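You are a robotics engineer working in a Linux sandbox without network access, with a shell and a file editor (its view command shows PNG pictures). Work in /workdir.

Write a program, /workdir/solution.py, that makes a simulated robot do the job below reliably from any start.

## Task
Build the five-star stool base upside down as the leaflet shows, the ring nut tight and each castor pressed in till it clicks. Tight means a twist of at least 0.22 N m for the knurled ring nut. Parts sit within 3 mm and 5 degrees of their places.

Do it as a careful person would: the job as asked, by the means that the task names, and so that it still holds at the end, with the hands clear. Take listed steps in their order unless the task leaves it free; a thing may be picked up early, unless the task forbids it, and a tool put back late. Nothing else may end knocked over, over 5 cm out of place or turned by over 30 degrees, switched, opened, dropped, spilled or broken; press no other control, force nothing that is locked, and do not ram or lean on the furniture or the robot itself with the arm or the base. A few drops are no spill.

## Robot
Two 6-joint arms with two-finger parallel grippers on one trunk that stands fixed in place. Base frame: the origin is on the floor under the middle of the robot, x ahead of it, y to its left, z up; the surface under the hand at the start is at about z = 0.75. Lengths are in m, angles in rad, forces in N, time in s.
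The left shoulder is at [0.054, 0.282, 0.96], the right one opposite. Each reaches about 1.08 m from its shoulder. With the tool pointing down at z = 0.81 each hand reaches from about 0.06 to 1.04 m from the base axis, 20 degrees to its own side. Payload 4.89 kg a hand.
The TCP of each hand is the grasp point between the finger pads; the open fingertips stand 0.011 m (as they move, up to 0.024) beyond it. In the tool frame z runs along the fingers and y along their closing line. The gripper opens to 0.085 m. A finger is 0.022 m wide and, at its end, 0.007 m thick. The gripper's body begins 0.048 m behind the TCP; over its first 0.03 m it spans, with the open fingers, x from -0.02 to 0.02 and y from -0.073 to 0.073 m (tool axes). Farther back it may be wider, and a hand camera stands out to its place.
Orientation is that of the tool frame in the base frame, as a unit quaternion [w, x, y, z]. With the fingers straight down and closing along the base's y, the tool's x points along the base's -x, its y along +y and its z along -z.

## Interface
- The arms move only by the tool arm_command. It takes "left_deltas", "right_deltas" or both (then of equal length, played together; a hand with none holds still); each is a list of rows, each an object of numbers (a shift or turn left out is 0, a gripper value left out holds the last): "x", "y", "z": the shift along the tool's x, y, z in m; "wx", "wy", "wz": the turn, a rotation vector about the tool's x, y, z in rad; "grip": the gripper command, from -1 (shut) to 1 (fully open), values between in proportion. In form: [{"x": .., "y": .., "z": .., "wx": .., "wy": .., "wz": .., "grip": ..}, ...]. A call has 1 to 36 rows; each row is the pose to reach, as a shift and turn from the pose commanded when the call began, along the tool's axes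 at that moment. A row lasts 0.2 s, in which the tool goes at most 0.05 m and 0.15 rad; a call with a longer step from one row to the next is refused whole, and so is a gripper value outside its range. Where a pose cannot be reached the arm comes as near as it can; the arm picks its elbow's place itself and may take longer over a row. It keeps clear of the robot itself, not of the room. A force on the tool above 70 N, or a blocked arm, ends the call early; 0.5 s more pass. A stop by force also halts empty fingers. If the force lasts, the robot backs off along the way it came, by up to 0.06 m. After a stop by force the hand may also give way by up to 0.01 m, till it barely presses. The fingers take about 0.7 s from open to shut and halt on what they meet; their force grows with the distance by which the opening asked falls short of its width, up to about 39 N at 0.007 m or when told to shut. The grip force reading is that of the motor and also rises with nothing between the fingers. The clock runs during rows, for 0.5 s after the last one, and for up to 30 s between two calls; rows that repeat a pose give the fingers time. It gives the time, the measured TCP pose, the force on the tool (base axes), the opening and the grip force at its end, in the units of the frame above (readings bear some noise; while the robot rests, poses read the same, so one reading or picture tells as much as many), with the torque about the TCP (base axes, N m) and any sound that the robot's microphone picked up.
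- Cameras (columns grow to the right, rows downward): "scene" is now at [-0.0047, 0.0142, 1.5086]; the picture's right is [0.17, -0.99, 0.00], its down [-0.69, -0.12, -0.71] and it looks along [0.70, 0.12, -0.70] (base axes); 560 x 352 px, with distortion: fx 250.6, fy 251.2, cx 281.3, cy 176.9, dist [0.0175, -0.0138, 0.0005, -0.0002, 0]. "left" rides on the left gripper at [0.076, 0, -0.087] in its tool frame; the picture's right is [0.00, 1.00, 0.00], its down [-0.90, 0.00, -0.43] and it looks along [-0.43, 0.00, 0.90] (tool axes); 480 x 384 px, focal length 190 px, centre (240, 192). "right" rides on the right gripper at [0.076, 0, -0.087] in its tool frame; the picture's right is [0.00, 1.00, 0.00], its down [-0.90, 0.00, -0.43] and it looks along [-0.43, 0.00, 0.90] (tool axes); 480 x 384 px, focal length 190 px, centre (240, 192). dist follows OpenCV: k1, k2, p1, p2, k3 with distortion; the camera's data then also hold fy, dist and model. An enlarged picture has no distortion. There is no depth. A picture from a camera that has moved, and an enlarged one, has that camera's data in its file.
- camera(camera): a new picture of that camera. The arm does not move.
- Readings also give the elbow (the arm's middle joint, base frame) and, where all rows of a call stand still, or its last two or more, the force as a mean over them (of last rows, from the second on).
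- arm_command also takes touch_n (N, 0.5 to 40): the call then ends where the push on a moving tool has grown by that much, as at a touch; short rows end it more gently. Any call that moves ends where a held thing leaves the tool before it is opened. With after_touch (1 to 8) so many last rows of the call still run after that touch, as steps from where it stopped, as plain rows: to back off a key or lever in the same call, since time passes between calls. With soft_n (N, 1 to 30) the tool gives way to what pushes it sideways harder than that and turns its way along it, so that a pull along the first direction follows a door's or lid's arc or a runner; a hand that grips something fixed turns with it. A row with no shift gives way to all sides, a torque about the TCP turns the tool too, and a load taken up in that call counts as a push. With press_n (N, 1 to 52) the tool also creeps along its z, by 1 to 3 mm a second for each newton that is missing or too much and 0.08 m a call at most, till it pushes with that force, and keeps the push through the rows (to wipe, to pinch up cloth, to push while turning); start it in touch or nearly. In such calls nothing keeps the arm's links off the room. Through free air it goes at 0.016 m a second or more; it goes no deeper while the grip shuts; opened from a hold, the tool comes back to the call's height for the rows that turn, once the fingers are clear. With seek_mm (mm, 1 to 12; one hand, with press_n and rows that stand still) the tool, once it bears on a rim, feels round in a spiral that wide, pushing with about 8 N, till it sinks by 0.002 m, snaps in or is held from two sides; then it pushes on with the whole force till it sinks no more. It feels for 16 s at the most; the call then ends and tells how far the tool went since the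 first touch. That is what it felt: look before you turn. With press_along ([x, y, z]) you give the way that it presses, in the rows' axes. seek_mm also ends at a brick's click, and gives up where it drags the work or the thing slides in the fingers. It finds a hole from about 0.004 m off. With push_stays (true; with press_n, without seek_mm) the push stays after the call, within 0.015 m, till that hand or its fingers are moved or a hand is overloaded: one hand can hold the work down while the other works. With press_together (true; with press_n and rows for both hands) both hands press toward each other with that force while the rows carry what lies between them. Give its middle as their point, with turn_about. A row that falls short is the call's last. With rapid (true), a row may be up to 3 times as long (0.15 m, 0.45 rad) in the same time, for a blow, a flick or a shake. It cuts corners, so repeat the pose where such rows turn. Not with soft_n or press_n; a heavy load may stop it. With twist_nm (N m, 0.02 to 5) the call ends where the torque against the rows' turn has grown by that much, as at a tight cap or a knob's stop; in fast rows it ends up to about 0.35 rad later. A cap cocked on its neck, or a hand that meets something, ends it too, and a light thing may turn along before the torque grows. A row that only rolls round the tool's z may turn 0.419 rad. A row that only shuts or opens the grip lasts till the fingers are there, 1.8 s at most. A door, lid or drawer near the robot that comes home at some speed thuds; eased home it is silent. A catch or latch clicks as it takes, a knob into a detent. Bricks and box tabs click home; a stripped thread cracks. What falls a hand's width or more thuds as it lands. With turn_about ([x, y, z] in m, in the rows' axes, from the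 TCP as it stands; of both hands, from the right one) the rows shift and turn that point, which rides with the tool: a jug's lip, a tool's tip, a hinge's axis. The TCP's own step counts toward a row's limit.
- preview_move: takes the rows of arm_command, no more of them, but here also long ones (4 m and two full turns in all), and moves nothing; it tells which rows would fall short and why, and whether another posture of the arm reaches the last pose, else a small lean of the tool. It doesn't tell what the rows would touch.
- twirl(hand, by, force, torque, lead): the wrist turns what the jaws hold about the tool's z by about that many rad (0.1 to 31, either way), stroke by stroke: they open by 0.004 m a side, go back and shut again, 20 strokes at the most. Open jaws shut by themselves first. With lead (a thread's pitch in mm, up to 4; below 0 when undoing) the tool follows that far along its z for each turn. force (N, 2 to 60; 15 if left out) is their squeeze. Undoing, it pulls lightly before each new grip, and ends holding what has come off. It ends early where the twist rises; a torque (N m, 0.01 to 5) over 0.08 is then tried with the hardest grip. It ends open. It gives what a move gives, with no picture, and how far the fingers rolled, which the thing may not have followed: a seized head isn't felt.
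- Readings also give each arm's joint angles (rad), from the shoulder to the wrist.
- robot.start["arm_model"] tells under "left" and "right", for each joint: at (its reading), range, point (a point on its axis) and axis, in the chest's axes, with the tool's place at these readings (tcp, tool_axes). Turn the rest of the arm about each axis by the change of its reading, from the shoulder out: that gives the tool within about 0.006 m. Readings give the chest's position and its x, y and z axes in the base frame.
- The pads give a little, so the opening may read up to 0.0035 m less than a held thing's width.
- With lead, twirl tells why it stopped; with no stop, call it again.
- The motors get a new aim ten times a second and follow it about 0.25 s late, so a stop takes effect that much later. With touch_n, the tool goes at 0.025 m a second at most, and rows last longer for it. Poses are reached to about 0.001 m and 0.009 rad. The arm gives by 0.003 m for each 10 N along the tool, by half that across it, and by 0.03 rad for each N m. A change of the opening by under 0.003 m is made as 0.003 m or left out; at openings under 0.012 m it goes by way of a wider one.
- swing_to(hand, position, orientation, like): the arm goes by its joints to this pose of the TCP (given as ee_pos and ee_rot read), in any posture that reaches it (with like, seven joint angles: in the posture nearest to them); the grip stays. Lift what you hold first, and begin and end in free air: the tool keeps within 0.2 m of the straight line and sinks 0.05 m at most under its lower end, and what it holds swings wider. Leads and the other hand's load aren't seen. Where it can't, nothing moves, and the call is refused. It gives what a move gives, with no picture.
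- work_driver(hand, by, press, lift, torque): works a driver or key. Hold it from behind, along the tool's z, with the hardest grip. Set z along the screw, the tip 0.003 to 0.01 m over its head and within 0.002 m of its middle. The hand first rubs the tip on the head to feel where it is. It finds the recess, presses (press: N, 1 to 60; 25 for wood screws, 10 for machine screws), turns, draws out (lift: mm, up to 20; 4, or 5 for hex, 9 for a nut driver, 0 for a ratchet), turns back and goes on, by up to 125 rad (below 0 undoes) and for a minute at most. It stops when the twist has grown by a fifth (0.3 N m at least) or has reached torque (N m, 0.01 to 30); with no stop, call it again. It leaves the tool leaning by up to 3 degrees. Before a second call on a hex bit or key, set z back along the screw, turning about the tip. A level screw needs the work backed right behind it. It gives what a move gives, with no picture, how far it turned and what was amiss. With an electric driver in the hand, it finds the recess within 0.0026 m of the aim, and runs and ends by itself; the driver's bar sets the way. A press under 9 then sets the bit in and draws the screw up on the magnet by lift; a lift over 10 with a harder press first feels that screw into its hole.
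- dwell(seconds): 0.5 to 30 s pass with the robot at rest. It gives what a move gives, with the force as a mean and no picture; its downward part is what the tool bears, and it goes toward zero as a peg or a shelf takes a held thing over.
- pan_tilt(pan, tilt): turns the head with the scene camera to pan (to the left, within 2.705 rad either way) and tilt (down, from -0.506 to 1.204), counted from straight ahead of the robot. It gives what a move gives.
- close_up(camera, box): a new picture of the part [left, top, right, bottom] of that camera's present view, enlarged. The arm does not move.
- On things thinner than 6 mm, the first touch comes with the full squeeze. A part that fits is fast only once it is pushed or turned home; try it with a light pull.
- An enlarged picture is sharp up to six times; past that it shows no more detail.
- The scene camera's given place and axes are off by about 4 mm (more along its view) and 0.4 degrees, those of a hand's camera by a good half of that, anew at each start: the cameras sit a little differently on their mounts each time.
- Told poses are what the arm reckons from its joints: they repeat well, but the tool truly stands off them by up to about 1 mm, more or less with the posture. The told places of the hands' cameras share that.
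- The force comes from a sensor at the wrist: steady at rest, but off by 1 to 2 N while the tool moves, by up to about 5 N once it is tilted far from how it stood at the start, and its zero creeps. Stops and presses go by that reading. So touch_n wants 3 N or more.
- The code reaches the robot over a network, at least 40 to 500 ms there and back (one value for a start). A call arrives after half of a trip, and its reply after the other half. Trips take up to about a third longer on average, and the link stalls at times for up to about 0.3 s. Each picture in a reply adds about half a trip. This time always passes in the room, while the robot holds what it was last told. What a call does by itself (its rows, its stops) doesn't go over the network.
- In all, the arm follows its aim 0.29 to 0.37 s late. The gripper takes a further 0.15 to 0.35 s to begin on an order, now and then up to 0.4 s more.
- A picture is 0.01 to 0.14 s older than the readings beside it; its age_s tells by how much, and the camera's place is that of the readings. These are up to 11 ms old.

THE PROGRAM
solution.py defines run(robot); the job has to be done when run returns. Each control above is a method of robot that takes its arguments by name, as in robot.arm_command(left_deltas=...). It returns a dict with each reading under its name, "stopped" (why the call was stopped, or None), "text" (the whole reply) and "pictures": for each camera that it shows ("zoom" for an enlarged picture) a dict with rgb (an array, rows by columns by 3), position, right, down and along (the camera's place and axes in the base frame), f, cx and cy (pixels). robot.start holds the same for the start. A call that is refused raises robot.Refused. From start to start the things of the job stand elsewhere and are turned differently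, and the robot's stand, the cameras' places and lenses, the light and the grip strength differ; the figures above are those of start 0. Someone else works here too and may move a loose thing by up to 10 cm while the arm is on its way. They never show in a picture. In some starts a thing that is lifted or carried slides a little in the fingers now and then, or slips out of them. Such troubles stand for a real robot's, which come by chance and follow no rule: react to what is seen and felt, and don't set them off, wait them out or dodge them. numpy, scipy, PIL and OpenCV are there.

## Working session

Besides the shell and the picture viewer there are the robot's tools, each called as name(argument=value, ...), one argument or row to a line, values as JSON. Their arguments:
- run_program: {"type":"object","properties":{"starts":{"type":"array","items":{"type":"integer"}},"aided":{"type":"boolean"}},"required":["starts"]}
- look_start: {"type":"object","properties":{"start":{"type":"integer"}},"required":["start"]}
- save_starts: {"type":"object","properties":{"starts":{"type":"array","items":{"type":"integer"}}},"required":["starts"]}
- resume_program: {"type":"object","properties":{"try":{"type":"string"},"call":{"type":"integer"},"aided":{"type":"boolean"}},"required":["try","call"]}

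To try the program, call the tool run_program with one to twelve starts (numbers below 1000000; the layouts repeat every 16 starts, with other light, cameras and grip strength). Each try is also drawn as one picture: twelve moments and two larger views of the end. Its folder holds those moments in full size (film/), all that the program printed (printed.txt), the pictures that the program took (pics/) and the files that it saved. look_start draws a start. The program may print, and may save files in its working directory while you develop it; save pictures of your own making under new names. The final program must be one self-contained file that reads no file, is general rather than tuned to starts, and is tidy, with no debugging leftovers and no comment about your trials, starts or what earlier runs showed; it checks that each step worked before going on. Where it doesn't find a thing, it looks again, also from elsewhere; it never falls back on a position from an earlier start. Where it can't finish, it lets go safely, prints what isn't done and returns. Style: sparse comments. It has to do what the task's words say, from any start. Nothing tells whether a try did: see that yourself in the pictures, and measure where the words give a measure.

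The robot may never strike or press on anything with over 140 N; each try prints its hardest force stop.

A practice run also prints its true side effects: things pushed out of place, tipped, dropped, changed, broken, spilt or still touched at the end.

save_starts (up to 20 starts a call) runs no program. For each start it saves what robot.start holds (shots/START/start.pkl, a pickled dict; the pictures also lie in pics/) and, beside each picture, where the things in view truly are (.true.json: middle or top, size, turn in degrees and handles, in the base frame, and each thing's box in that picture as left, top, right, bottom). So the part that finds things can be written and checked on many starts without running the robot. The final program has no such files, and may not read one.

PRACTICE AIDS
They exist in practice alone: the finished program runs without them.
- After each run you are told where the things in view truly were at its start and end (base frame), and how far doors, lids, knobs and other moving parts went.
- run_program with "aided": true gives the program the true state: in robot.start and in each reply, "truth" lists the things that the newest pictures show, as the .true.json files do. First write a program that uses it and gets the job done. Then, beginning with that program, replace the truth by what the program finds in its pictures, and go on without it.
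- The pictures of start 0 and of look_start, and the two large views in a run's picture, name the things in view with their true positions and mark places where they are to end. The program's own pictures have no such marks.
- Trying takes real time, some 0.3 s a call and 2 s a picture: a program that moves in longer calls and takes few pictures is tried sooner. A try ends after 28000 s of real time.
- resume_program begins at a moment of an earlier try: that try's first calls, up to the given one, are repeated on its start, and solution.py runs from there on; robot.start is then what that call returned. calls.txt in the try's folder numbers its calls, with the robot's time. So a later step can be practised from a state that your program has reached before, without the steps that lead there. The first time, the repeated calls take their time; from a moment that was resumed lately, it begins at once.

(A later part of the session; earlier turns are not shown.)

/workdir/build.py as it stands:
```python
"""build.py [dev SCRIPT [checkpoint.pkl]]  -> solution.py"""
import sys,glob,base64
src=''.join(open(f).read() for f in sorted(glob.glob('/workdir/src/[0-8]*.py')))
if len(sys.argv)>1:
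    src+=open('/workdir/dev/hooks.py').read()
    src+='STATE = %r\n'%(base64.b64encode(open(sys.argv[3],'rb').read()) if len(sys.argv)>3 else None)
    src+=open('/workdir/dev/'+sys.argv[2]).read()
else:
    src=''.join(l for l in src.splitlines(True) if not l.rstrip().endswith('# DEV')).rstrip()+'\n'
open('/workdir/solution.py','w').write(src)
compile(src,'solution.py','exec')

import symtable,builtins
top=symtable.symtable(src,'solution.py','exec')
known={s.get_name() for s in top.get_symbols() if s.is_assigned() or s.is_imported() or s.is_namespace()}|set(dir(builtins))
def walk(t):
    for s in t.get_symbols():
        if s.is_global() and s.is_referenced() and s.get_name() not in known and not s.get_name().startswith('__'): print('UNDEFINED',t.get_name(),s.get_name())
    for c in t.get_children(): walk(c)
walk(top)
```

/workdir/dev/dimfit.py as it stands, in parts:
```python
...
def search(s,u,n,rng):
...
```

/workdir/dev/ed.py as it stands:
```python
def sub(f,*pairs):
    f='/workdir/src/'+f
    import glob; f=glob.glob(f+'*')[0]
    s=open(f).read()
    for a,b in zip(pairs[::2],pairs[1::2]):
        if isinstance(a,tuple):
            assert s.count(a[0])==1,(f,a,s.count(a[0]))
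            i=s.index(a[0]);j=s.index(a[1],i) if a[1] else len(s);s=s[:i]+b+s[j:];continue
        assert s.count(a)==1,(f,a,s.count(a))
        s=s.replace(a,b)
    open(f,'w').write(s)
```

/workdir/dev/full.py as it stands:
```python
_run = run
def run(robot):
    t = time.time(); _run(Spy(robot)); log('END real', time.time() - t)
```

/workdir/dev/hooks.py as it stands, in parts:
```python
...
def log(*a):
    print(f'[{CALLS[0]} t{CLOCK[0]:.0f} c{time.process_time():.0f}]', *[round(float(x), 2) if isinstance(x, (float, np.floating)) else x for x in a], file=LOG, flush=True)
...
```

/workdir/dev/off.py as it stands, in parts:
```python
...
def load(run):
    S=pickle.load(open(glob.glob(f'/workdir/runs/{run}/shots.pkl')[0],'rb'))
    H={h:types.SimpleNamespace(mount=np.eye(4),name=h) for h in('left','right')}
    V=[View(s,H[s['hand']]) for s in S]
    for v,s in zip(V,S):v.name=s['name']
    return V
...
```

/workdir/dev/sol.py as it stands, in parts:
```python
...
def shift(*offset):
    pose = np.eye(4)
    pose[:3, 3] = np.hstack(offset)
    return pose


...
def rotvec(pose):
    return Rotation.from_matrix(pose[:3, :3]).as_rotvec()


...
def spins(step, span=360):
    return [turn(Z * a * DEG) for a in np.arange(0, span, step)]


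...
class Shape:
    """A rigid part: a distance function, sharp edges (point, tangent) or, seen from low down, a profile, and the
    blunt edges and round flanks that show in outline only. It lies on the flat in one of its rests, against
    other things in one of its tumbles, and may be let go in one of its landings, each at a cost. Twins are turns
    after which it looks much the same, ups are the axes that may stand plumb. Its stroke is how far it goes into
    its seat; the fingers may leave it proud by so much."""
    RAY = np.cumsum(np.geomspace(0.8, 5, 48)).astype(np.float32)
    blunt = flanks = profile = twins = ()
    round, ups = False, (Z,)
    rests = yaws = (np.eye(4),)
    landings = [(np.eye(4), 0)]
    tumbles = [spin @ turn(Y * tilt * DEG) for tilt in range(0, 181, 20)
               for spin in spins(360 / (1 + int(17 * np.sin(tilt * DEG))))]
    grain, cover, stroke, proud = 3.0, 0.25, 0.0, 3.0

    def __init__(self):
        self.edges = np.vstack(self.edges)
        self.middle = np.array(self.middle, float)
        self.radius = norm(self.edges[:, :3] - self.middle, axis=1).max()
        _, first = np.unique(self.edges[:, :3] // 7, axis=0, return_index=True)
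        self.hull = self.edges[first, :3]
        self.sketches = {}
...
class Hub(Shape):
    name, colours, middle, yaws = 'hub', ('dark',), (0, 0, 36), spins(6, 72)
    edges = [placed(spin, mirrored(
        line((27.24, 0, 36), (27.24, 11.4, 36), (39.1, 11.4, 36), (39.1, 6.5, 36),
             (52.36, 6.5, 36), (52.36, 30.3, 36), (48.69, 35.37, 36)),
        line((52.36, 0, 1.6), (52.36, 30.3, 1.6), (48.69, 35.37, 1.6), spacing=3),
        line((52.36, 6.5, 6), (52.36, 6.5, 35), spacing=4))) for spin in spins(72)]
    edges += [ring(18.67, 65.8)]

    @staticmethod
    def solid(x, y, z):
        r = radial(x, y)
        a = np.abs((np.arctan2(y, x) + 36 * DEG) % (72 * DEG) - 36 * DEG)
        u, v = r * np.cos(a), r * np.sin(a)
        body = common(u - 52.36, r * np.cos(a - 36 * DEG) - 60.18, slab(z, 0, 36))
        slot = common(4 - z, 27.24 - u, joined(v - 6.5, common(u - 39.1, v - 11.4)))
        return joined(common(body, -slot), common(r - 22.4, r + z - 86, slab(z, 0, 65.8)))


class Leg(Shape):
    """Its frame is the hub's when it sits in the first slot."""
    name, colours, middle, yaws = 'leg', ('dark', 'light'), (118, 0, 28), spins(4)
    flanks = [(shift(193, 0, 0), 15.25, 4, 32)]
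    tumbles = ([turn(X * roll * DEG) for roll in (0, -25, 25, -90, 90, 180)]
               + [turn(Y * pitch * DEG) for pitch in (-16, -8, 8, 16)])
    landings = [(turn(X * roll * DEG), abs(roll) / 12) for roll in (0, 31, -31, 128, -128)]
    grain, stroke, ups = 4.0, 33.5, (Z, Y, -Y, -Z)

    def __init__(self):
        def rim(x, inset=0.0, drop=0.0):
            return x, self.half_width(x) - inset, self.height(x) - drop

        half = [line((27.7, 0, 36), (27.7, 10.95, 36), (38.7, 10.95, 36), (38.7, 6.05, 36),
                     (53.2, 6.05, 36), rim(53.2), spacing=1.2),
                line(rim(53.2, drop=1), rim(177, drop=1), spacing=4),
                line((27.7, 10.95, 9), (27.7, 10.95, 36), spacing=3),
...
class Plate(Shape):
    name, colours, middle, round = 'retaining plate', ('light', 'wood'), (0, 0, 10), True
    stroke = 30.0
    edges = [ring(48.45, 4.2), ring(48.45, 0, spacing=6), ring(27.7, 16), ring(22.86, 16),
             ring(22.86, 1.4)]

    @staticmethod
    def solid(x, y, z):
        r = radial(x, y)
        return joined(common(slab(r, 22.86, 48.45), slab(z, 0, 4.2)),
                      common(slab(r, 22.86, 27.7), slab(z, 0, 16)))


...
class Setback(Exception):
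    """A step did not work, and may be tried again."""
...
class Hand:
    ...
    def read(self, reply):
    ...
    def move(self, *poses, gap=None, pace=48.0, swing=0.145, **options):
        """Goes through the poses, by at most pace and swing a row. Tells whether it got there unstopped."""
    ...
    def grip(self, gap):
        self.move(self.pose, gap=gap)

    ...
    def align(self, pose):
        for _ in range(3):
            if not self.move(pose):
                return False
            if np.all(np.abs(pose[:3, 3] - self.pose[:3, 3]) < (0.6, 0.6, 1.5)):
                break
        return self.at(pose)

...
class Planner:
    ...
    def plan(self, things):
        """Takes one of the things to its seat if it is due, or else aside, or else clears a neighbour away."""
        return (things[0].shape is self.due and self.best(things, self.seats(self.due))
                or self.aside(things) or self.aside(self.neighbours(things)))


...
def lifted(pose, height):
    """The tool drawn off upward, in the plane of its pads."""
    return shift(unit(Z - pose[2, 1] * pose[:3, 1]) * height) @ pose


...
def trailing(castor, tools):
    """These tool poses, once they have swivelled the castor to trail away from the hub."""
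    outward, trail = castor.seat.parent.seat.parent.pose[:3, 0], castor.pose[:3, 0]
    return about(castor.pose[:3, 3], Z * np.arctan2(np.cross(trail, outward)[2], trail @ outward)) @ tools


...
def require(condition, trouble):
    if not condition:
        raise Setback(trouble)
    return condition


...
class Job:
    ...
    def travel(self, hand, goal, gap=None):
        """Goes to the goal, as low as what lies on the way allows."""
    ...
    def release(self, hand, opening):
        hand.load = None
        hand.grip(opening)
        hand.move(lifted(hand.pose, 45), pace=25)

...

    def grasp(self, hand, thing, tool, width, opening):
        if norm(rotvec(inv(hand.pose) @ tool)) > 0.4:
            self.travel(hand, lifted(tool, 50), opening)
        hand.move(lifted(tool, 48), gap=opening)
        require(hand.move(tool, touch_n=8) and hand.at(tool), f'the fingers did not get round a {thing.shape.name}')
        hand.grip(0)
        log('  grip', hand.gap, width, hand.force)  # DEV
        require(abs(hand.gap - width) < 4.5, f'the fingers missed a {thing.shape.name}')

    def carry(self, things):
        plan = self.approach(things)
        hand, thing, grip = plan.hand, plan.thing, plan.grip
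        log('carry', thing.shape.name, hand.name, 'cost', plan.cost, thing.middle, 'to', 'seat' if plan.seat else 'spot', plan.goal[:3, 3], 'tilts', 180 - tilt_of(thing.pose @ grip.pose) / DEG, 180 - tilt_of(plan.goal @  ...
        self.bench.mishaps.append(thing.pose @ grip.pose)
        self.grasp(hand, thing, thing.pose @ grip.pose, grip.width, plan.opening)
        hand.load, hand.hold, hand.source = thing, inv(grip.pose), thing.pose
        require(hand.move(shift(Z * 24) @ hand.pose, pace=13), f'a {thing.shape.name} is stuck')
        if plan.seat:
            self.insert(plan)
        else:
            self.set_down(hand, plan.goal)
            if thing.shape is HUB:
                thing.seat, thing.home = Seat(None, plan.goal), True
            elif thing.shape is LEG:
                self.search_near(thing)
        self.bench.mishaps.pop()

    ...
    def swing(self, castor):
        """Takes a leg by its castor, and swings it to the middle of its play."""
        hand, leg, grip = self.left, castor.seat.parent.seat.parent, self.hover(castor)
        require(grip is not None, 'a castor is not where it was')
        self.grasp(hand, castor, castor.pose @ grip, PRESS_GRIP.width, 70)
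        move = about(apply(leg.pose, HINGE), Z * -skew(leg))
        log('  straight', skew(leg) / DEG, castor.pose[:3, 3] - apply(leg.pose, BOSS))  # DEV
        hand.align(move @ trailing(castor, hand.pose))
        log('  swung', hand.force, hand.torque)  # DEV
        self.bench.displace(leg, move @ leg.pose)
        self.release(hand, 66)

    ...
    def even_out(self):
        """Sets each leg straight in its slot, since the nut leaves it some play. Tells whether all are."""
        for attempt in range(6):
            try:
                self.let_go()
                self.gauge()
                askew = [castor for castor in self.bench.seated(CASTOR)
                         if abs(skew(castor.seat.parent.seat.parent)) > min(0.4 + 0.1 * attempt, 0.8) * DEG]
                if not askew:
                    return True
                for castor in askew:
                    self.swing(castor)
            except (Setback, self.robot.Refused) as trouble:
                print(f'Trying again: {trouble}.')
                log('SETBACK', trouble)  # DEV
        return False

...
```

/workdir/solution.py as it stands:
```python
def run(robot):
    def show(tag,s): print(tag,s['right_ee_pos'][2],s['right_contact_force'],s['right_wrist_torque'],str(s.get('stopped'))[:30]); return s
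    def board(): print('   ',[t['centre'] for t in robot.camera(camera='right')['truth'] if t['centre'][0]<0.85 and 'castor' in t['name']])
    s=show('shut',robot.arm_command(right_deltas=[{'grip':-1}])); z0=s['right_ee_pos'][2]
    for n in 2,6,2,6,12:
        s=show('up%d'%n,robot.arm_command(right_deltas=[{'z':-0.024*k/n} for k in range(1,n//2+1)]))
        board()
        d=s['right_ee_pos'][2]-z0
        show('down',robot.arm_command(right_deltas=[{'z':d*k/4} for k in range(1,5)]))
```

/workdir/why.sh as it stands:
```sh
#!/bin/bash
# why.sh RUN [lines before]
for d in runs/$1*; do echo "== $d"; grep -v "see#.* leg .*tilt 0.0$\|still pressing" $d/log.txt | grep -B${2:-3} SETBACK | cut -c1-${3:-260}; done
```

```bash
cd /workdir/dev && cat > e1.py <<'E'
from ed import sub
sub('70',
("    def grasp(self, hand, thing, tool, width, opening):", "    def carry(self, things):"), '''    def grasp(self, hand, thing, tool, width, opening):
        """Shuts the fingers on the thing. Gives the upward force that the empty hand read."""
        if norm(rotvec(inv(hand.pose) @ tool)) > 0.4:
            self.travel(hand, lifted(tool, 50), opening)
        hand.move(lifted(tool, 48), gap=opening)
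        idle = hand.force[2]
        require(hand.move(tool, touch_n=8) and hand.at(tool), f'the fingers did not get round a {thing.shape.name}')
        hand.grip(0)
        log('  grip', hand.gap, width, hand.force)  # DEV
        require(abs(hand.gap - width) < 4.5, f'the fingers missed a {thing.shape.name}')
        return idle

    def lift(self, hand, idle):
        """Lifts the held part. If its weight tells that something hangs on, it is lowered and eased up again."""
        shape, start = hand.load.shape, hand.pose
        for pace in 5, 2, 1:
            if hand.move(shift(Z * 24) @ start, pace=pace) and idle - hand.force[2] < shape.heft:
                log('  heft', shape.name, pace, idle - hand.force[2])  # DEV
                return
            log('  heft', shape.name, pace, idle - hand.force[2], 'HEAVY')  # DEV
            hand.move(start, pace=8)
        self.release(hand, hand.gap + 14)
        raise Setback(f'a {shape.name} is stuck')

''',
"        self.grasp(hand, thing, thing.pose @ grip.pose, grip.width, plan.opening)\n",
"        idle = self.grasp(hand, thing, thing.pose @ grip.pose, grip.width, plan.opening)\n",
"        require(hand.move(shift(Z * 24) @ hand.pose, pace=13), f'a {thing.shape.name} is stuck')\n",
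"        self.lift(hand, idle)\n",
"hand.align(move @ trailing(castor, hand.pose))", "hand.align(move @ hand.pose)",
"min(0.4 + 0.1 * attempt, 0.8) * DEG", "(0.5 + 0.1 * attempt) * DEG",
)
sub('20',
'''its seat; the fingers may leave it proud by so much."""''', '''its seat; the fingers may leave it proud by so much. Lifted by itself it pulls less than its heft, in N."""''',
"grain, cover, stroke, proud = 3.0, 0.25, 0.0, 3.0", "grain, cover, stroke, proud, heft = 3.0, 0.25, 0.0, 3.0, 3.3",
"    name, colours, middle, yaws = 'hub', ('dark',), (0, 0, 36), spins(6, 72)\n", "    name, colours, middle, yaws, heft = 'hub', ('dark',), (0, 0, 36), spins(6, 72), 8.0\n",
"    grain, stroke, ups = 4.0, 33.5, (Z, Y, -Y, -Z)\n", "    grain, stroke, heft, ups = 4.0, 33.5, 6.0, (Z, Y, -Y, -Z)\n",
"    stroke = 30.0\n", "    stroke, heft = 30.0, 6.0\n",
)
E
python3 e1.py && cd .. && python3 build.py dev full.py
```

```text
(no output)
```

run_program(
  starts=[11008,100,101,102,103,104,105,106,107,108],
  aided=true,
)

```text
start 11008: the program ran to its end; ended at 1123 s after 589 calls; force stops 0; side effects: none; picture: runs/048_start11008/film.png
truly, at the start (base frame, m): slotted hub middle [0.823, 0.167, 0.783], turned -49.0 degrees; aluminium leg middle [0.607, 0.524, 0.777], turned -90.0 degrees; nylon sleeve middle [0.579, -0.253, 0.771], turned -141.0 degrees; aluminium leg middle [0.663, 0.524, 0.777], turned -90.0 degrees; nylon sleeve middle [0.763, -0.091, 0.771], turned -55.0 degrees; aluminium leg middle [0.719, 0.524, 0.777], turned -90.0 degrees; nylon sleeve middle [0.715, -0.09, 0.771], turned -56.0 degrees; aluminium leg middle [0.775, 0.524, 0.777], turned -90.0 degrees; nylon sleeve middle [0.796, -0.011, 0.762], turned 110.0 degrees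; aluminium leg middle [0.831, 0.524, 0.777], turned -90.0 degrees; nylon sleeve middle [0.897, -0.112, 0.771], turned -69.0 degrees; retaining plate middle [0.922, 0.57, 0.767], turned -90.0 degrees; push-in castor middle [0.591, -0.164, 0.785], turned 168.0 degrees; push-in castor middle [0.668, -0.158, 0.803], turned -91.0 degrees; push-in castor middle [0.819, -0.256, 0.783], turned -62.0 degrees; push-in castor middle [1.004, -0.111, 0.774], turned 104.0 degrees
truly, at the end (base frame, m): slotted hub middle [0.725, 0.183, 0.783], turned -57.0 degrees; aluminium leg middle [0.764, 0.292, 0.768], turned 69.0 degrees; aluminium leg middle [0.629, 0.256, 0.768], turned 141.0 degrees; nylon sleeve middle [0.57, 0.304, 0.776], turned -38.0 degrees; aluminium leg middle [0.841, 0.174, 0.768], turned -3.0 degrees; nylon sleeve middle [0.916, 0.17, 0.776], turned -35.0 degrees; aluminium leg middle [0.752, 0.065, 0.768], turned -75.0 degrees; nylon sleeve middle [0.792, 0.363, 0.776], turned 130.0 degrees; aluminium leg middle [0.621, 0.117, 0.768], turned -148.0 degrees; nylon sleeve middle [0.772, -0.008, 0.776], turned -74.0 degrees; retaining plate middle [0.721, 0.182, 0.794], turned -122.0 degrees; push-in castor middle [0.797, 0.378, 0.81], turned 69.0 degrees; push-in castor middle [0.544, 0.068, 0.81], turned -148.0 degrees; push-in castor middle [0.932, 0.17, 0.81], turned -3.0 degrees; push-in castor middle [0.558, 0.314, 0.81], turned 141.0 degrees; push-in castor middle [0.776, -0.023, 0.81], turned -75.0 degrees
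The base is built.

start 100: the program ran to its end; ended at 1210 s after 624 calls; force stops 0; side effects: none; picture: runs/048_start100/film.png
truly, at the start (base frame, m): slotted hub middle [0.722, 0.17, 0.783], turned 45.0 degrees; aluminium leg middle [0.631, 0.547, 0.777], turned -87.0 degrees; nylon sleeve middle [0.647, -0.109, 0.771], turned -91.0 degrees; aluminium leg middle [0.687, 0.55, 0.777], turned -87.0 degrees; nylon sleeve middle [0.736, -0.064, 0.771], turned -96.0 degrees; aluminium leg middle [0.743, 0.553, 0.777], turned -87.0 degrees; nylon sleeve middle [0.728, 0.01, 0.759], turned -175.0 degrees; aluminium leg middle [0.799, 0.557, 0.777], turned -87.0 degrees; nylon sleeve middle [0.976, -0.074, 0.762], turned 18.0 degrees; aluminium leg middle [0.855, 0.56, 0.777], turned -87.0 degrees; nylon sleeve middle [0.841, -0.027, 0.771], turned 49.0 degrees; retaining plate middle [0.943, 0.611, 0.767], turned -87.0 degrees; push-in castor middle [0.595, -0.209, 0.783], turned -14.0 degrees; push-in castor middle [0.713, -0.13, 0.785], turned 36.0 degrees; push-in castor middle [0.795, -0.203, 0.783], turned -1.0 degrees; push-in castor middle [0.866, -0.117, 0.785], turned 175.0 degrees
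truly, at the end (base frame, m): slotted hub middle [0.724, 0.222, 0.783], turned 14.0 degrees; aluminium leg middle [0.755, 0.103, 0.768], turned -76.0 degrees; aluminium leg middle [0.633, 0.294, 0.768], turned 140.0 degrees; nylon sleeve middle [0.798, 0.399, 0.776], turned -54.0 degrees; aluminium leg middle [0.769, 0.329, 0.768], turned 68.0 degrees; nylon sleeve middle [0.561, 0.114, 0.776], turned 123.0 degrees; aluminium leg middle [0.845, 0.211, 0.768], turned -3.0 degrees; nylon sleeve middle [0.774, 0.03, 0.776], turned 31.0 degrees; aluminium leg middle [0.624, 0.154, 0.768], turned -147.0 degrees; nylon sleeve middle [0.575, 0.343, 0.776], turned 70.0 degrees; retaining plate middle [0.725, 0.218, 0.794], turned -120.0 degrees; push-in castor middle [0.778, 0.014, 0.81], turned -75.0 degrees; push-in castor middle [0.547, 0.105, 0.81], turned -147.0 degrees; push-in castor middle [0.936, 0.205, 0.81], turned -3.0 degrees; push-in castor middle [0.803, 0.414, 0.81], turned 68.0 degrees; push-in castor middle [0.563, 0.353, 0.81], turned 140.0 degrees
The base is built.

start 101: the program ran to its end; ended at 1148 s after 553 calls; force stops 0; side effects: none; picture: runs/048_start101/film.png
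truly, at the start (base frame, m): slotted hub middle [0.797, 0.175, 0.783], turned -60.0 degrees; aluminium leg middle [0.62, 0.446, 0.777], turned -88.0 degrees; nylon sleeve middle [0.762, -0.221, 0.771], turned -83.0 degrees; aluminium leg middle [0.676, 0.448, 0.777], turned -88.0 degrees; nylon sleeve middle [0.71, -0.11, 0.771], turned 2.0 degrees; aluminium leg middle [0.732, 0.451, 0.777], turned -88.0 degrees; nylon sleeve middle [0.746, -0.137, 0.771], turned -90.0 degrees; aluminium leg middle [0.788, 0.453, 0.777], turned -88.0 degrees; nylon sleeve middle [0.842, 0.013, 0.762], turned -88.0 degrees; aluminium leg middle [0.844, 0.456, 0.777], turned -88.0 degrees; nylon sleeve middle [0.848, -0.116, 0.771], turned -81.0 degrees; retaining plate middle [0.933, 0.505, 0.767], turned -88.0 degrees; push-in castor middle [0.654, -0.222, 0.783], turned -131.0 degrees; push-in castor middle [0.595, -0.185, 0.783], turned -41.0 degrees; push-in castor middle [0.661, -0.349, 0.777], turned -130.0 degrees; push-in castor middle [0.82, -0.213, 0.803], turned -90.0 degrees
truly, at the end (base frame, m): slotted hub middle [0.718, 0.123, 0.783], turned -57.0 degrees; aluminium leg middle [0.622, 0.195, 0.768], turned 141.0 degrees; aluminium leg middle [0.757, 0.232, 0.768], turned 69.0 degrees; nylon sleeve middle [0.784, 0.303, 0.776], turned 26.0 degrees; aluminium leg middle [0.746, 0.006, 0.768], turned -75.0 degrees; nylon sleeve middle [0.91, 0.111, 0.776], turned -66.0 degrees; aluminium leg middle [0.835, 0.115, 0.768], turned -3.0 degrees; nylon sleeve middle [0.564, 0.243, 0.776], turned -84.0 degrees; aluminium leg middle [0.615, 0.055, 0.768], turned -147.0 degrees; nylon sleeve middle [0.766, -0.067, 0.776], turned -74.0 degrees; retaining plate middle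 [0.716, 0.121, 0.794], turned -120.0 degrees; push-in castor middle [0.551, 0.253, 0.81], turned 140.0 degrees; push-in castor middle [0.789, 0.317, 0.81], turned 70.0 degrees; push-in castor middle [0.539, 0.005, 0.81], turned -146.0 degrees; push-in castor middle [0.77, -0.082, 0.81], turned -74.0 degrees; push-in castor middle [0.926, 0.11, 0.81], turned 0.0 degrees
The base is built.

start 102: the program ran to its end; ended at 1306 s after 656 calls; force stops 0; side effects: none; picture: runs/048_start102/film.png
truly, at the start (base frame, m): slotted hub middle [0.774, 0.265, 0.783], turned 127.0 degrees; aluminium leg middle [0.627, 0.544, 0.777], turned -86.0 degrees; nylon sleeve middle [0.629, -0.051, 0.771], turned -111.0 degrees; aluminium leg middle [0.683, 0.548, 0.777], turned -86.0 degrees; nylon sleeve middle [0.594, -0.137, 0.771], turned -3.0 degrees; aluminium leg middle [0.739, 0.552, 0.777], turned -86.0 degrees; nylon sleeve middle [0.758, -0.118, 0.771], turned 51.0 degrees; aluminium leg middle [0.795, 0.556, 0.777], turned -86.0 degrees; nylon sleeve middle [0.983, -0.009, 0.762], turned 146.0 degrees; aluminium leg middle [0.851, 0.559, 0.777], turned -86.0 degrees; nylon sleeve middle [0.951, -0.109, 0.759], turned -151.0 degrees; retaining plate middle [0.938, 0.611, 0.767], turned -86.0 degrees; push-in castor middle [0.607, -0.198, 0.803], turned -86.0 degrees; push-in castor middle [0.672, -0.121, 0.803], turned -86.0 degrees; push-in castor middle [0.738, -0.199, 0.783], turned 33.0 degrees; push-in castor middle [0.812, -0.111, 0.803], turned -86.0 degrees
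truly, at the end (base frame, m): slotted hub middle [0.718, 0.22, 0.783], turned 87.0 degrees; aluminium leg middle [0.752, 0.105, 0.768], turned -75.0 degrees; nylon sleeve middle [0.793, 0.401, 0.776], turned -70.0 degrees; aluminium leg middle [0.766, 0.331, 0.768], turned 68.0 degrees; aluminium leg middle [0.841, 0.212, 0.768], turned -3.0 degrees; nylon sleeve middle [0.572, 0.344, 0.776], turned 80.0 degrees; aluminium leg middle [0.621, 0.155, 0.768], turned -148.0 degrees; nylon sleeve middle [0.557, 0.115, 0.776], turned 142.0 degrees; aluminium leg middle [0.63, 0.295, 0.768], turned 140.0 degrees; nylon sleeve middle [0.771, 0.032, 0.776], turned -156.0 degrees; retaining plate middle [0.722, 0.22, 0.794], turned -131.0 degrees; push-in castor middle [0.56, 0.354, 0.81], turned 140.0 degrees; push-in castor middle [0.799, 0.416, 0.81], turned 68.0 degrees; push-in castor middle [0.932, 0.207, 0.81], turned -3.0 degrees; push-in castor middle [0.775, 0.016, 0.81], turned -76.0 degrees; push-in castor middle [0.544, 0.106, 0.81], turned -147.0 degrees
The base is built.

start 103: the program ran to its end; ended at 1466 s after 699 calls; force stops 0; side effects: none; picture: runs/048_start103/film.png
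truly, at the start (base frame, m): slotted hub middle [0.837, 0.177, 0.783], turned 84.0 degrees; aluminium leg middle [0.607, 0.524, 0.777], turned -90.0 degrees; nylon sleeve middle [0.618, -0.113, 0.771], turned 58.0 degrees; aluminium leg middle [0.663, 0.524, 0.777], turned -90.0 degrees; nylon sleeve middle [0.552, -0.094, 0.759], turned -95.0 degrees; aluminium leg middle [0.719, 0.524, 0.777], turned -90.0 degrees; nylon sleeve middle [0.652, -0.049, 0.762], turned -91.0 degrees; aluminium leg middle [0.775, 0.524, 0.777], turned -90.0 degrees; nylon sleeve middle [0.798, -0.088, 0.771], turned -45.0 degrees; aluminium leg middle [0.831, 0.524, 0.777], turned -90.0 degrees; nylon sleeve middle [0.894, -0.141, 0.771], turned 5.0 degrees; retaining plate middle [0.922, 0.57, 0.767], turned -90.0 degrees; push-in castor middle [0.654, -0.202, 0.783], turned -27.0 degrees; push-in castor middle [0.741, -0.162, 0.783], turned -15.0 degrees; push-in castor middle [0.794, -0.24, 0.783], turned 7.0 degrees; push-in castor middle [0.968, -0.177, 0.774], turned 125.0 degrees
truly, at the end (base frame, m): slotted hub middle [0.724, 0.181, 0.783], turned 87.0 degrees; aluminium leg middle [0.636, 0.255, 0.768], turned 141.0 degrees; aluminium leg middle [0.771, 0.292, 0.768], turned 69.0 degrees; aluminium leg middle [0.848, 0.174, 0.768], turned -3.0 degrees; nylon sleeve middle [0.577, 0.303, 0.776], turned -54.0 degrees; aluminium leg middle [0.76, 0.065, 0.768], turned -74.0 degrees; nylon sleeve middle [0.924, 0.171, 0.776], turned -33.0 degrees; aluminium leg middle [0.629, 0.115, 0.768], turned -146.0 degrees; nylon sleeve middle [0.78, -0.007, 0.776], turned 13.0 degrees; retaining plate middle [0.727, 0.18, 0.794], turned -124.0 degrees; push-in castor middle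 [0.939, 0.17, 0.81], turned -3.0 degrees; push-in castor middle [0.552, 0.065, 0.81], turned -147.0 degrees; push-in castor middle [0.803, 0.378, 0.81], turned 70.0 degrees; push-in castor middle [0.565, 0.313, 0.81], turned 141.0 degrees; push-in castor middle [0.784, -0.023, 0.81], turned -76.0 degrees; knurled ring nut middle [0.728, 0.181, 0.809], turned -74.0 degrees
The base is built.

start 104: the program ran to its end; ended at 1176 s after 588 calls; force stops 0; side effects: none; picture: runs/048_start104/film.png
truly, at the start (base frame, m): slotted hub middle [0.76, 0.262, 0.783], turned 96.0 degrees; aluminium leg middle [0.632, 0.628, 0.777], turned -90.0 degrees; nylon sleeve middle [0.554, 0.023, 0.76], turned -105.0 degrees; aluminium leg middle [0.688, 0.628, 0.777], turned -90.0 degrees; nylon sleeve middle [0.649, 0.052, 0.762], turned 20.0 degrees; aluminium leg middle [0.744, 0.628, 0.777], turned -90.0 degrees; nylon sleeve middle [0.722, 0.0, 0.771], turned -82.0 degrees; aluminium leg middle [0.8, 0.629, 0.777], turned -90.0 degrees; nylon sleeve middle [0.85, 0.099, 0.762], turned -14.0 degrees; aluminium leg middle [0.856, 0.629, 0.777], turned -90.0 degrees; nylon sleeve middle [0.89, 0.03, 0.771], turned 171.0 degrees; retaining plate middle [1.011, 0.683, 0.765], turned 100.0 degrees; push-in castor middle [0.549, -0.072, 0.778], turned -11.0 degrees; push-in castor middle [0.639, -0.043, 0.783], turned 8.0 degrees; push-in castor middle [0.723, -0.139, 0.783], turned 25.0 degrees; push-in castor middle [0.819, -0.063, 0.803], turned -90.0 degrees
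truly, at the end (base frame, m): slotted hub middle [0.735, 0.281, 0.783], turned 86.0 degrees; aluminium leg middle [0.768, 0.164, 0.768], turned -76.0 degrees; nylon sleeve middle [0.786, 0.091, 0.776], turned -102.0 degrees; aluminium leg middle [0.648, 0.357, 0.768], turned 139.0 degrees; nylon sleeve middle [0.934, 0.266, 0.776], turned 25.0 degrees; aluminium leg middle [0.784, 0.39, 0.768], turned 67.0 degrees; nylon sleeve middle [0.591, 0.406, 0.776], turned -40.0 degrees; aluminium leg middle [0.858, 0.272, 0.768], turned -4.0 degrees; nylon sleeve middle [0.813, 0.46, 0.776], turned 7.0 degrees; aluminium leg middle [0.637, 0.218, 0.768], turned -148.0 degrees; nylon sleeve middle [0.573, 0.178, 0.776], turned 180.0 degrees; retaining plate middle [0.738, 0.28, 0.794], turned 86.0 degrees; push-in castor middle [0.949, 0.265, 0.81], turned -4.0 degrees; push-in castor middle [0.789, 0.075, 0.81], turned -76.0 degrees; push-in castor middle [0.56, 0.17, 0.81], turned -148.0 degrees; push-in castor middle [0.819, 0.475, 0.81], turned 67.0 degrees
The base is built.

start 105: the program ran to its end; ended at 1432 s after 656 calls; force stops 0; side effects: none; picture: runs/048_start105/film.png
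truly, at the start (base frame, m): slotted hub middle [0.759, 0.28, 0.783], turned -71.0 degrees; aluminium leg middle [0.599, 0.576, 0.777], turned -91.0 degrees; nylon sleeve middle [0.568, -0.227, 0.762], turned 180.0 degrees; aluminium leg middle [0.655, 0.574, 0.777], turned -91.0 degrees; nylon sleeve middle [0.764, -0.092, 0.771], turned 123.0 degrees; aluminium leg middle [0.711, 0.573, 0.777], turned -91.0 degrees; nylon sleeve middle [0.707, -0.024, 0.771], turned -139.0 degrees; aluminium leg middle [0.767, 0.572, 0.777], turned -91.0 degrees; nylon sleeve middle [0.794, 0.103, 0.762], turned -21.0 degrees; aluminium leg middle [0.823, 0.57, 0.777], turned -91.0 degrees; nylon sleeve middle [0.821, -0.017, 0.771], turned 165.0 degrees; retaining plate middle [0.979, 0.609, 0.765], turned -75.0 degrees; push-in castor middle [0.636, -0.188, 0.783], turned 55.0 degrees; push-in castor middle [0.712, -0.127, 0.783], turned -57.0 degrees; push-in castor middle [0.809, -0.202, 0.783], turned -67.0 degrees; push-in castor middle [0.82, -0.113, 0.803], turned -90.0 degrees
truly, at the end (base frame, m): slotted hub middle [0.727, 0.228, 0.783], turned -58.0 degrees; aluminium leg middle [0.753, 0.111, 0.768], turned -76.0 degrees; aluminium leg middle [0.633, 0.303, 0.768], turned 140.0 degrees; nylon sleeve middle [0.919, 0.212, 0.776], turned 175.0 degrees; aluminium leg middle [0.769, 0.336, 0.768], turned 67.0 degrees; nylon sleeve middle [0.575, 0.352, 0.776], turned -100.0 degrees; aluminium leg middle [0.623, 0.163, 0.768], turned -149.0 degrees; nylon sleeve middle [0.798, 0.406, 0.776], turned -2.0 degrees; aluminium leg middle [0.843, 0.218, 0.768], turned -4.0 degrees; nylon sleeve middle [0.559, 0.124, 0.776], turned 167.0 degrees; retaining plate middle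 [0.724, 0.225, 0.794], turned -102.0 degrees; push-in castor middle [0.545, 0.115, 0.81], turned -149.0 degrees; push-in castor middle [0.804, 0.421, 0.81], turned 67.0 degrees; push-in castor middle [0.563, 0.362, 0.81], turned 140.0 degrees; push-in castor middle [0.775, 0.022, 0.81], turned -76.0 degrees; push-in castor middle [0.934, 0.212, 0.81], turned -2.0 degrees
Trying again: the fingers did not get round a castor.
The base is built.

start 106: the program ran to its end; ended at 1229 s after 588 calls; force stops 0; side effects: none; picture: runs/048_start106/film.png
truly, at the start (base frame, m): slotted hub middle [0.744, 0.226, 0.783], turned -132.0 degrees; aluminium leg middle [0.61, 0.553, 0.777], turned -88.0 degrees; nylon sleeve middle [0.587, -0.039, 0.771], turned 32.0 degrees; aluminium leg middle [0.666, 0.554, 0.777], turned -88.0 degrees; nylon sleeve middle [0.684, -0.01, 0.771], turned -143.0 degrees; aluminium leg middle [0.722, 0.556, 0.777], turned -88.0 degrees; nylon sleeve middle [0.728, -0.112, 0.771], turned -81.0 degrees; aluminium leg middle [0.778, 0.557, 0.777], turned -88.0 degrees; nylon sleeve middle [0.838, 0.074, 0.762], turned 136.0 degrees; aluminium leg middle [0.834, 0.559, 0.777], turned -88.0 degrees; nylon sleeve middle [0.859, -0.068, 0.771], turned 54.0 degrees; retaining plate middle [0.924, 0.607, 0.767], turned -88.0 degrees; push-in castor middle [0.574, -0.241, 0.777], turned 131.0 degrees; push-in castor middle [0.618, -0.118, 0.783], turned 52.0 degrees; push-in castor middle [0.741, -0.199, 0.783], turned -7.0 degrees; push-in castor middle [1.001, -0.118, 0.774], turned 81.0 degrees
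truly, at the end (base frame, m): slotted hub middle [0.735, 0.218, 0.783], turned -129.0 degrees; aluminium leg middle [0.64, 0.296, 0.768], turned 140.0 degrees; nylon sleeve middle [0.568, 0.115, 0.776], turned 35.0 degrees; aluminium leg middle [0.775, 0.332, 0.768], turned 69.0 degrees; nylon sleeve middle [0.927, 0.211, 0.776], turned -134.0 degrees; aluminium leg middle [0.763, 0.105, 0.768], turned -75.0 degrees; nylon sleeve middle [0.582, 0.344, 0.776], turned -35.0 degrees; aluminium leg middle [0.851, 0.215, 0.768], turned -3.0 degrees; nylon sleeve middle [0.803, 0.402, 0.776], turned 158.0 degrees; aluminium leg middle [0.632, 0.155, 0.768], turned -147.0 degrees; nylon sleeve middle [0.783, 0.032, 0.776], turned 51.0 degrees; retaining plate middle [0.732, 0.221, 0.794], turned -95.0 degrees; push-in castor middle [0.787, 0.017, 0.81], turned -75.0 degrees; push-in castor middle [0.555, 0.106, 0.81], turned -149.0 degrees; push-in castor middle [0.57, 0.354, 0.81], turned 140.0 degrees; push-in castor middle [0.942, 0.21, 0.81], turned -3.0 degrees
The base is built.

start 107: the program ran to its end; ended at 1308 s after 667 calls; force stops 0; side effects: none; picture: runs/048_start107/film.png
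truly, at the start (base frame, m): slotted hub middle [0.744, 0.207, 0.783], turned 170.0 degrees; aluminium leg middle [0.62, 0.579, 0.777], turned -91.0 degrees; nylon sleeve middle [0.585, -0.029, 0.771], turned 6.0 degrees; aluminium leg middle [0.676, 0.577, 0.777], turned -91.0 degrees; nylon sleeve middle [0.619, -0.145, 0.771], turned -136.0 degrees; aluminium leg middle [0.732, 0.576, 0.777], turned -91.0 degrees; nylon sleeve middle [0.736, -0.071, 0.771], turned 117.0 degrees; aluminium leg middle [0.788, 0.575, 0.777], turned -91.0 degrees; nylon sleeve middle [0.788, -0.054, 0.771], turned 113.0 degrees; aluminium leg middle [0.844, 0.573, 0.777], turned -91.0 degrees; nylon sleeve middle [0.952, 0.014, 0.762], turned -166.0 degrees; retaining plate middle [0.936, 0.616, 0.767], turned -91.0 degrees; push-in castor middle [0.603, -0.237, 0.781], turned 59.0 degrees; push-in castor middle [0.68, -0.113, 0.803], turned -90.0 degrees; push-in castor middle [0.68, -0.185, 0.783], turned 88.0 degrees; push-in castor middle [0.82, -0.113, 0.803], turned -90.0 degrees
truly, at the end (base frame, m): slotted hub middle [0.731, 0.224, 0.783], turned 159.0 degrees; aluminium leg middle [0.641, 0.305, 0.768], turned 140.0 degrees; aluminium leg middle [0.777, 0.339, 0.768], turned 68.0 degrees; nylon sleeve middle [0.928, 0.216, 0.776], turned -172.0 degrees; aluminium leg middle [0.762, 0.113, 0.768], turned -76.0 degrees; nylon sleeve middle [0.583, 0.353, 0.776], turned 158.0 degrees; aluminium leg middle [0.852, 0.221, 0.768], turned -4.0 degrees; aluminium leg middle [0.632, 0.165, 0.768], turned -148.0 degrees; retaining plate middle [0.733, 0.229, 0.794], turned -103.0 degrees; push-in castor middle [0.571, 0.363, 0.81], turned 141.0 degrees; push-in castor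 middle [0.811, 0.424, 0.81], turned 68.0 degrees; push-in castor middle [0.555, 0.116, 0.81], turned -148.0 degrees; push-in castor middle [0.784, 0.024, 0.81], turned -75.0 degrees; push-in castor middle [0.943, 0.215, 0.81], turned -4.0 degrees; knurled ring nut middle [0.733, 0.228, 0.809], turned 155.0 degrees
Trying again: a castor did not click.
Trying again: a castor slipped out of the fingers.
The base is built.

start 108: the program ran to its end; ended at 1145 s after 605 calls; force stops 0; side effects: none; picture: runs/048_start108/film.png
truly, at the start (base frame, m): slotted hub middle [0.79, 0.138, 0.783], turned -25.0 degrees; aluminium leg middle [0.607, 0.475, 0.777], turned -90.0 degrees; nylon sleeve middle [0.607, -0.183, 0.771], turned -74.0 degrees; aluminium leg middle [0.663, 0.476, 0.777], turned -90.0 degrees; nylon sleeve middle [0.773, -0.072, 0.76], turned 157.0 degrees; aluminium leg middle [0.719, 0.476, 0.777], turned -90.0 degrees; nylon sleeve middle [0.567, -0.106, 0.762], turned -33.0 degrees; aluminium leg middle [0.775, 0.476, 0.777], turned -90.0 degrees; aluminium leg middle [0.831, 0.477, 0.777], turned -90.0 degrees; nylon sleeve middle [0.836, -0.118, 0.771], turned 51.0 degrees; retaining plate middle [0.922, 0.523, 0.767], turned -90.0 degrees; push-in castor middle [0.565, -0.301, 0.782], turned -22.0 degrees; push-in castor middle [0.751, -0.213, 0.783], turned -169.0 degrees; push-in castor middle [0.754, -0.307, 0.783], turned 12.0 degrees; push-in castor middle [0.82, -0.213, 0.803], turned -90.0 degrees; push-in castor middle [0.946, -0.242, 0.783], turned -103.0 degrees
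truly, at the end (base frame, m): slotted hub middle [0.723, 0.133, 0.783], turned -57.0 degrees; aluminium leg middle [0.75, 0.015, 0.768], turned -75.0 degrees; aluminium leg middle [0.628, 0.206, 0.768], turned 140.0 degrees; nylon sleeve middle [0.791, 0.313, 0.776], turned 115.0 degrees; aluminium leg middle [0.763, 0.242, 0.768], turned 68.0 degrees; aluminium leg middle [0.839, 0.124, 0.768], turned -3.0 degrees; nylon sleeve middle [0.555, 0.026, 0.776], turned -87.0 degrees; aluminium leg middle [0.619, 0.067, 0.768], turned -147.0 degrees; nylon sleeve middle [0.769, -0.058, 0.776], turned 49.0 degrees; retaining plate middle [0.72, 0.131, 0.794], turned -123.0 degrees; push-in castor middle [0.557, 0.265, 0.81], turned 140.0 degrees; push-in castor middle [0.542, 0.017, 0.81], turned -146.0 degrees; push-in castor middle [0.797, 0.327, 0.81], turned 68.0 degrees; push-in castor middle [0.773, -0.073, 0.81], turned -75.0 degrees; push-in castor middle [0.931, 0.119, 0.81], turned -4.0 degrees; knurled ring nut middle [0.72, 0.131, 0.809], turned -129.0 degrees
The base is built.
```

```bash
cd /workdir && python3 - <<'E'
import glob,re,numpy as np,collections
D=collections.defaultdict(list)
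for f in glob.glob('runs/048*/log.txt'):
    for l in open(f):
        m=re.search(r'heft ([a-z ]+) (\d+) (\S+)',l)
        if m: D[m[1]].append(float(m[3]))
        if 'HEAVY' in l: print(f,l.strip())
for k,v in D.items(): print(k,len(v),np.round([np.mean(v),np.std(v),min(v),max(v)],2))
E
for d in runs/048*; do echo $d $(grep -c gauge $d/log.txt) $(grep -c straight $d/log.txt) $(grep gauge $d/log.txt | tail -1 | sed 's/np.float64//g; s/[()]//g' | cut -c20-140); done; ./why.sh 048 | cut -c1-190 | head -60
```

```text
hub 10 [6.89 0.33 6.3  7.3 ]
leg 50 [2.69 0.43 1.6  3.6 ]
retaining plate 10 [2.58 0.42 1.9  3.3 ]
ring nut 11 [0.74 0.35 0.1  1.1 ]
sleeve 59 [ 0.72  0.58 -0.5   2.9 ]
castor 64 [1.61 0.42 0.4  2.8 ]
runs/048_start100 3 6 gauge 0.92 -3.74 [-75.6, 0.27, -3.5, 0.22, 140.3, 0.31, -147.1, 0.51, 68.4, 0.26]
runs/048_start101 2 3 gauge 0.93 -3.0 [141.0, 0.29, -74.7, 0.06, 69.4, 0.53, -146.7, 0.4, -3.0, 0.09]
runs/048_start102 3 10 gauge 0.73 -3.48 [-3.4, -0.04, 68.5, -0.01, -147.6, -0.11, 140.0, -0.17, -75.2, -0.06]
runs/048_start103 3 10 gauge 0.87 69.32 [-146.3, -0.1, -74.6, -0.17, -2.9, -0.37, 69.3, -0.28, 141.0, -0.46]
runs/048_start104 2 5 gauge 0.84 -4.58 [-76.6, 0.15, -148.5, 0.09, -4.7, 0.18, 139.3, 0.19, 67.2, -0.01]
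runs/048_start105 3 6 gauge 0.89 68.02 [-75.9, 0.23, 67.7, -0.01, -3.7, 0.27, 140.0, 0.07, -148.4, -0.1]
runs/048_start106 2 5 gauge 0.92 -3.16 [140.3, -0.41, 68.5, -0.09, -147.3, -0.02, -3.2, 0.11, -75.1, -0.14]
runs/048_start107 3 6 gauge 0.74 -4.12 [-3.9, 0.56, -147.6, 0.59, -75.8, 0.32, 67.8, 0.41, 140.2, 0.42]
runs/048_start108 2 5 gauge 0.95 -3.76 [140.1, 0.03, -75.6, 0.1, 68.1, 0.01, -3.9, 0.22, -147.6, -0.12]
runs/048_start11008 2 5 gauge 0.91 -3.1 [68.9, 0.17, 141.0, 0.19, -147.5, -0.49, -2.8, 0.24, -75.0, 0.03]
== runs/048_start100
== runs/048_start101
== runs/048_start102
== runs/048_start103
== runs/048_start104
== runs/048_start105
[412 t868 c117]   see#153 castor 0.87 moved [-1.33 -0.61 -0.58] [-0.   -0.   -0.41] at [ 591.94 -175.94  781.67] tilt 90.0
[412 t868 c117] carry castor right cost 5.11 [ 648.64 -196.35  781.67] to seat [560.81 118.43 766.38] tilts 42.0 48.0
[414 t873 c117]    STOP arm_command stopped in row 2 (right hand): TOUCH
[414 t873 c117] SETBACK the fingers did not get round a castor
== runs/048_start106
== runs/048_start107
[383 t722 c84]   press 38 [ 0.27 -1.72  6.68] [-10.2   7.5  34.9]
[384 t724 c84]   press 44 [ 1.48 -2.36  5.63] [-9.4  7.6 40.2]
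[385 t726 c84]   press 50 [ 3.69 -4.33  0.63] [-13.2   9.6  45. ]
[387 t730 c84] SETBACK a castor did not click
--
[531 t1062 c110]   grip 57.7 58.03 [-0.2  0.6 -0.4]
[532 t1064 c110]   heft castor 5 1.0
[533 t1066 c110]    STOP arm_command stopped in row 4 (left hand): the held thing left the tool; the commanded pose is now the measured one
[533 t1066 c110] SETBACK a castor slipped out of the fingers
== runs/048_start108
== runs/048_start11008
```

```bash
cd /workdir && awk -F'[[ ]' '$2>=366 && $2<=430' runs/048_start107/log.txt | grep -v -E "cand|see#[0-9]+ leg" | cut -c1-175 | head -60
```

```text
[369 t695 c81]   grip 49.1 49 [0.5 0.6 0.4]
[370 t697 c81]   heft castor 5 1.7
[372 t701 c82]   see#144 castor 0.83 moved [-0.32  2.17  4.3 ] [24.81 13.65  1.57] at [788.19 436.14 824.06] tilt 28.55
[372 t701 c83]   see#145 sleeve 0.91 moved [ 0.22  0.19 -0.  ] [-0.  0.  0.] at [800.7  411.63 763.24] tilt 0.0
[372 t701 c83]   off [-12.51  24.51  56.43] [ 0.35 28.55  0.  ]
[374 t704 c84]   see#146 castor 0.78 moved [ 0.16 -0.32 -0.16] [ 0.47 -0.08 -0.02] at [800.72 411.35 790.46] tilt 0.4
[374 t704 c84]   see#147 sleeve 0.62 moved [ 0.38 -0.82 -0.12] [-0.  0.  0.] at [801.08 410.81 763.11] tilt 0.0
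[374 t704 c84]   off [-0.36  0.54 22.95] [-0.18  0.36 -0.  ]
[376 t708 c84]   enter [ 0.52  0.16 13.55] [0.4 2.3 0.7] -0.1
[377 t710 c84]    STOP arm_command stopped in row 1 (left hand): TOUCH
[377 t710 c84]   down [1.14 0.7  4.13] [-0.1  1.6  1. ]
[378 t712 c84]    STOP arm_command stopped in row 5 (left hand): the torque grew by the amount asked; the commanded pose is now the measured one
[378 t712 c84]   swivelled [-6.51  1.36 11.63] [1.  2.3 0.7] [-0.01  0.03 -0.05] beyond 0.0 short -100.94 skew 52.11
[379 t714 c84]   press 12 [-4.64  0.32 10.65] [-1.8  2.7  9.8]
[380 t716 c84]   press 20 [-2.53 -0.06  8.99] [-4.5  4.5 17.7]
[381 t718 c84]   press 26 [-1.54 -0.6   7.61] [-6.8  6.3 23.1]
[382 t720 c84]   press 32 [-0.75 -1.17  6.6 ] [-7.9  7.7 28.3]
[383 t722 c84]   press 38 [ 0.27 -1.72  6.68] [-10.2   7.5  34.9]
[384 t724 c84]   press 44 [ 1.48 -2.36  5.63] [-9.4  7.6 40.2]
[385 t726 c84]   press 50 [ 3.69 -4.33  0.63] [-13.2   9.6  45. ]
[387 t730 c84] SETBACK a castor did not click
[391 t736 c85]   star 0.66 [-0.59 -2.09  0.  ] 0.0
[408 t762 c86]   see#153 castor 0.86 moved [ 0.18  4.59 -0.83] [0.   0.   7.75] at [806.7  408.42 768.29] tilt 0.0
[411 t768 c86]   grip 48.8 49 [-0.1  0.5  0.4]
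[412 t772 c86]   swivelled [-1.73  2.35  5.39] [0.3 1.1 0.2] [-0.1   0.02 -0.03] beyond 0.0 short -0.02 skew -0.12
[413 t774 c86]   press 12 [-1.22  2.49  5.19] [ 0.1  1.  11.6]
[414 t776 c86]   press 20 [-1.02  2.59  5.19] [-1.4  1.3 19.1]
[415 t778 c86]   press 26 [-0.82  2.79  4.99] [-3.7  1.2 26.9]
[416 t780 c86]    EXTRA arm_command {'heard': 'snap'}
[416 t780 c86]   press 32 [-1.39  3.1   4.19] [-4.8  1.  30.8]
[423 t800 c87]   see#154 castor 0.8 moved [-0.01 -0.16 -1.42] [ 2.58 -0.13 -0.37] at [820.5  -96.28 760.51] tilt 2.58
[423 t800 c87] carry castor right cost 0.22 [ 820.37 -114.87  817.84] to seat [782.96  39.69 767.64] tilts 2.58 0.0
[426 t807 c87]   grip 48.8 49 [-0.8  2.5  1.6]
[427 t809 c87]   heft castor 5 1.7
[429 t811 c88]   see#155 castor 0.76 moved [ 0.27 -1.34 -1.53] [ 0.51 -0.19  0.62] at [782.49  38.6  800.61] tilt 0.42
[429 t811 c88]   see#156 sleeve 0.84 moved [ 0.91  0.03 -0.01] [-0. -0. -0.] at [783.87  39.72 763.24] tilt 0.0
[429 t811 c88]   off [-1.38 -1.12 32.98] [0.4  0.15 0.  ]
```

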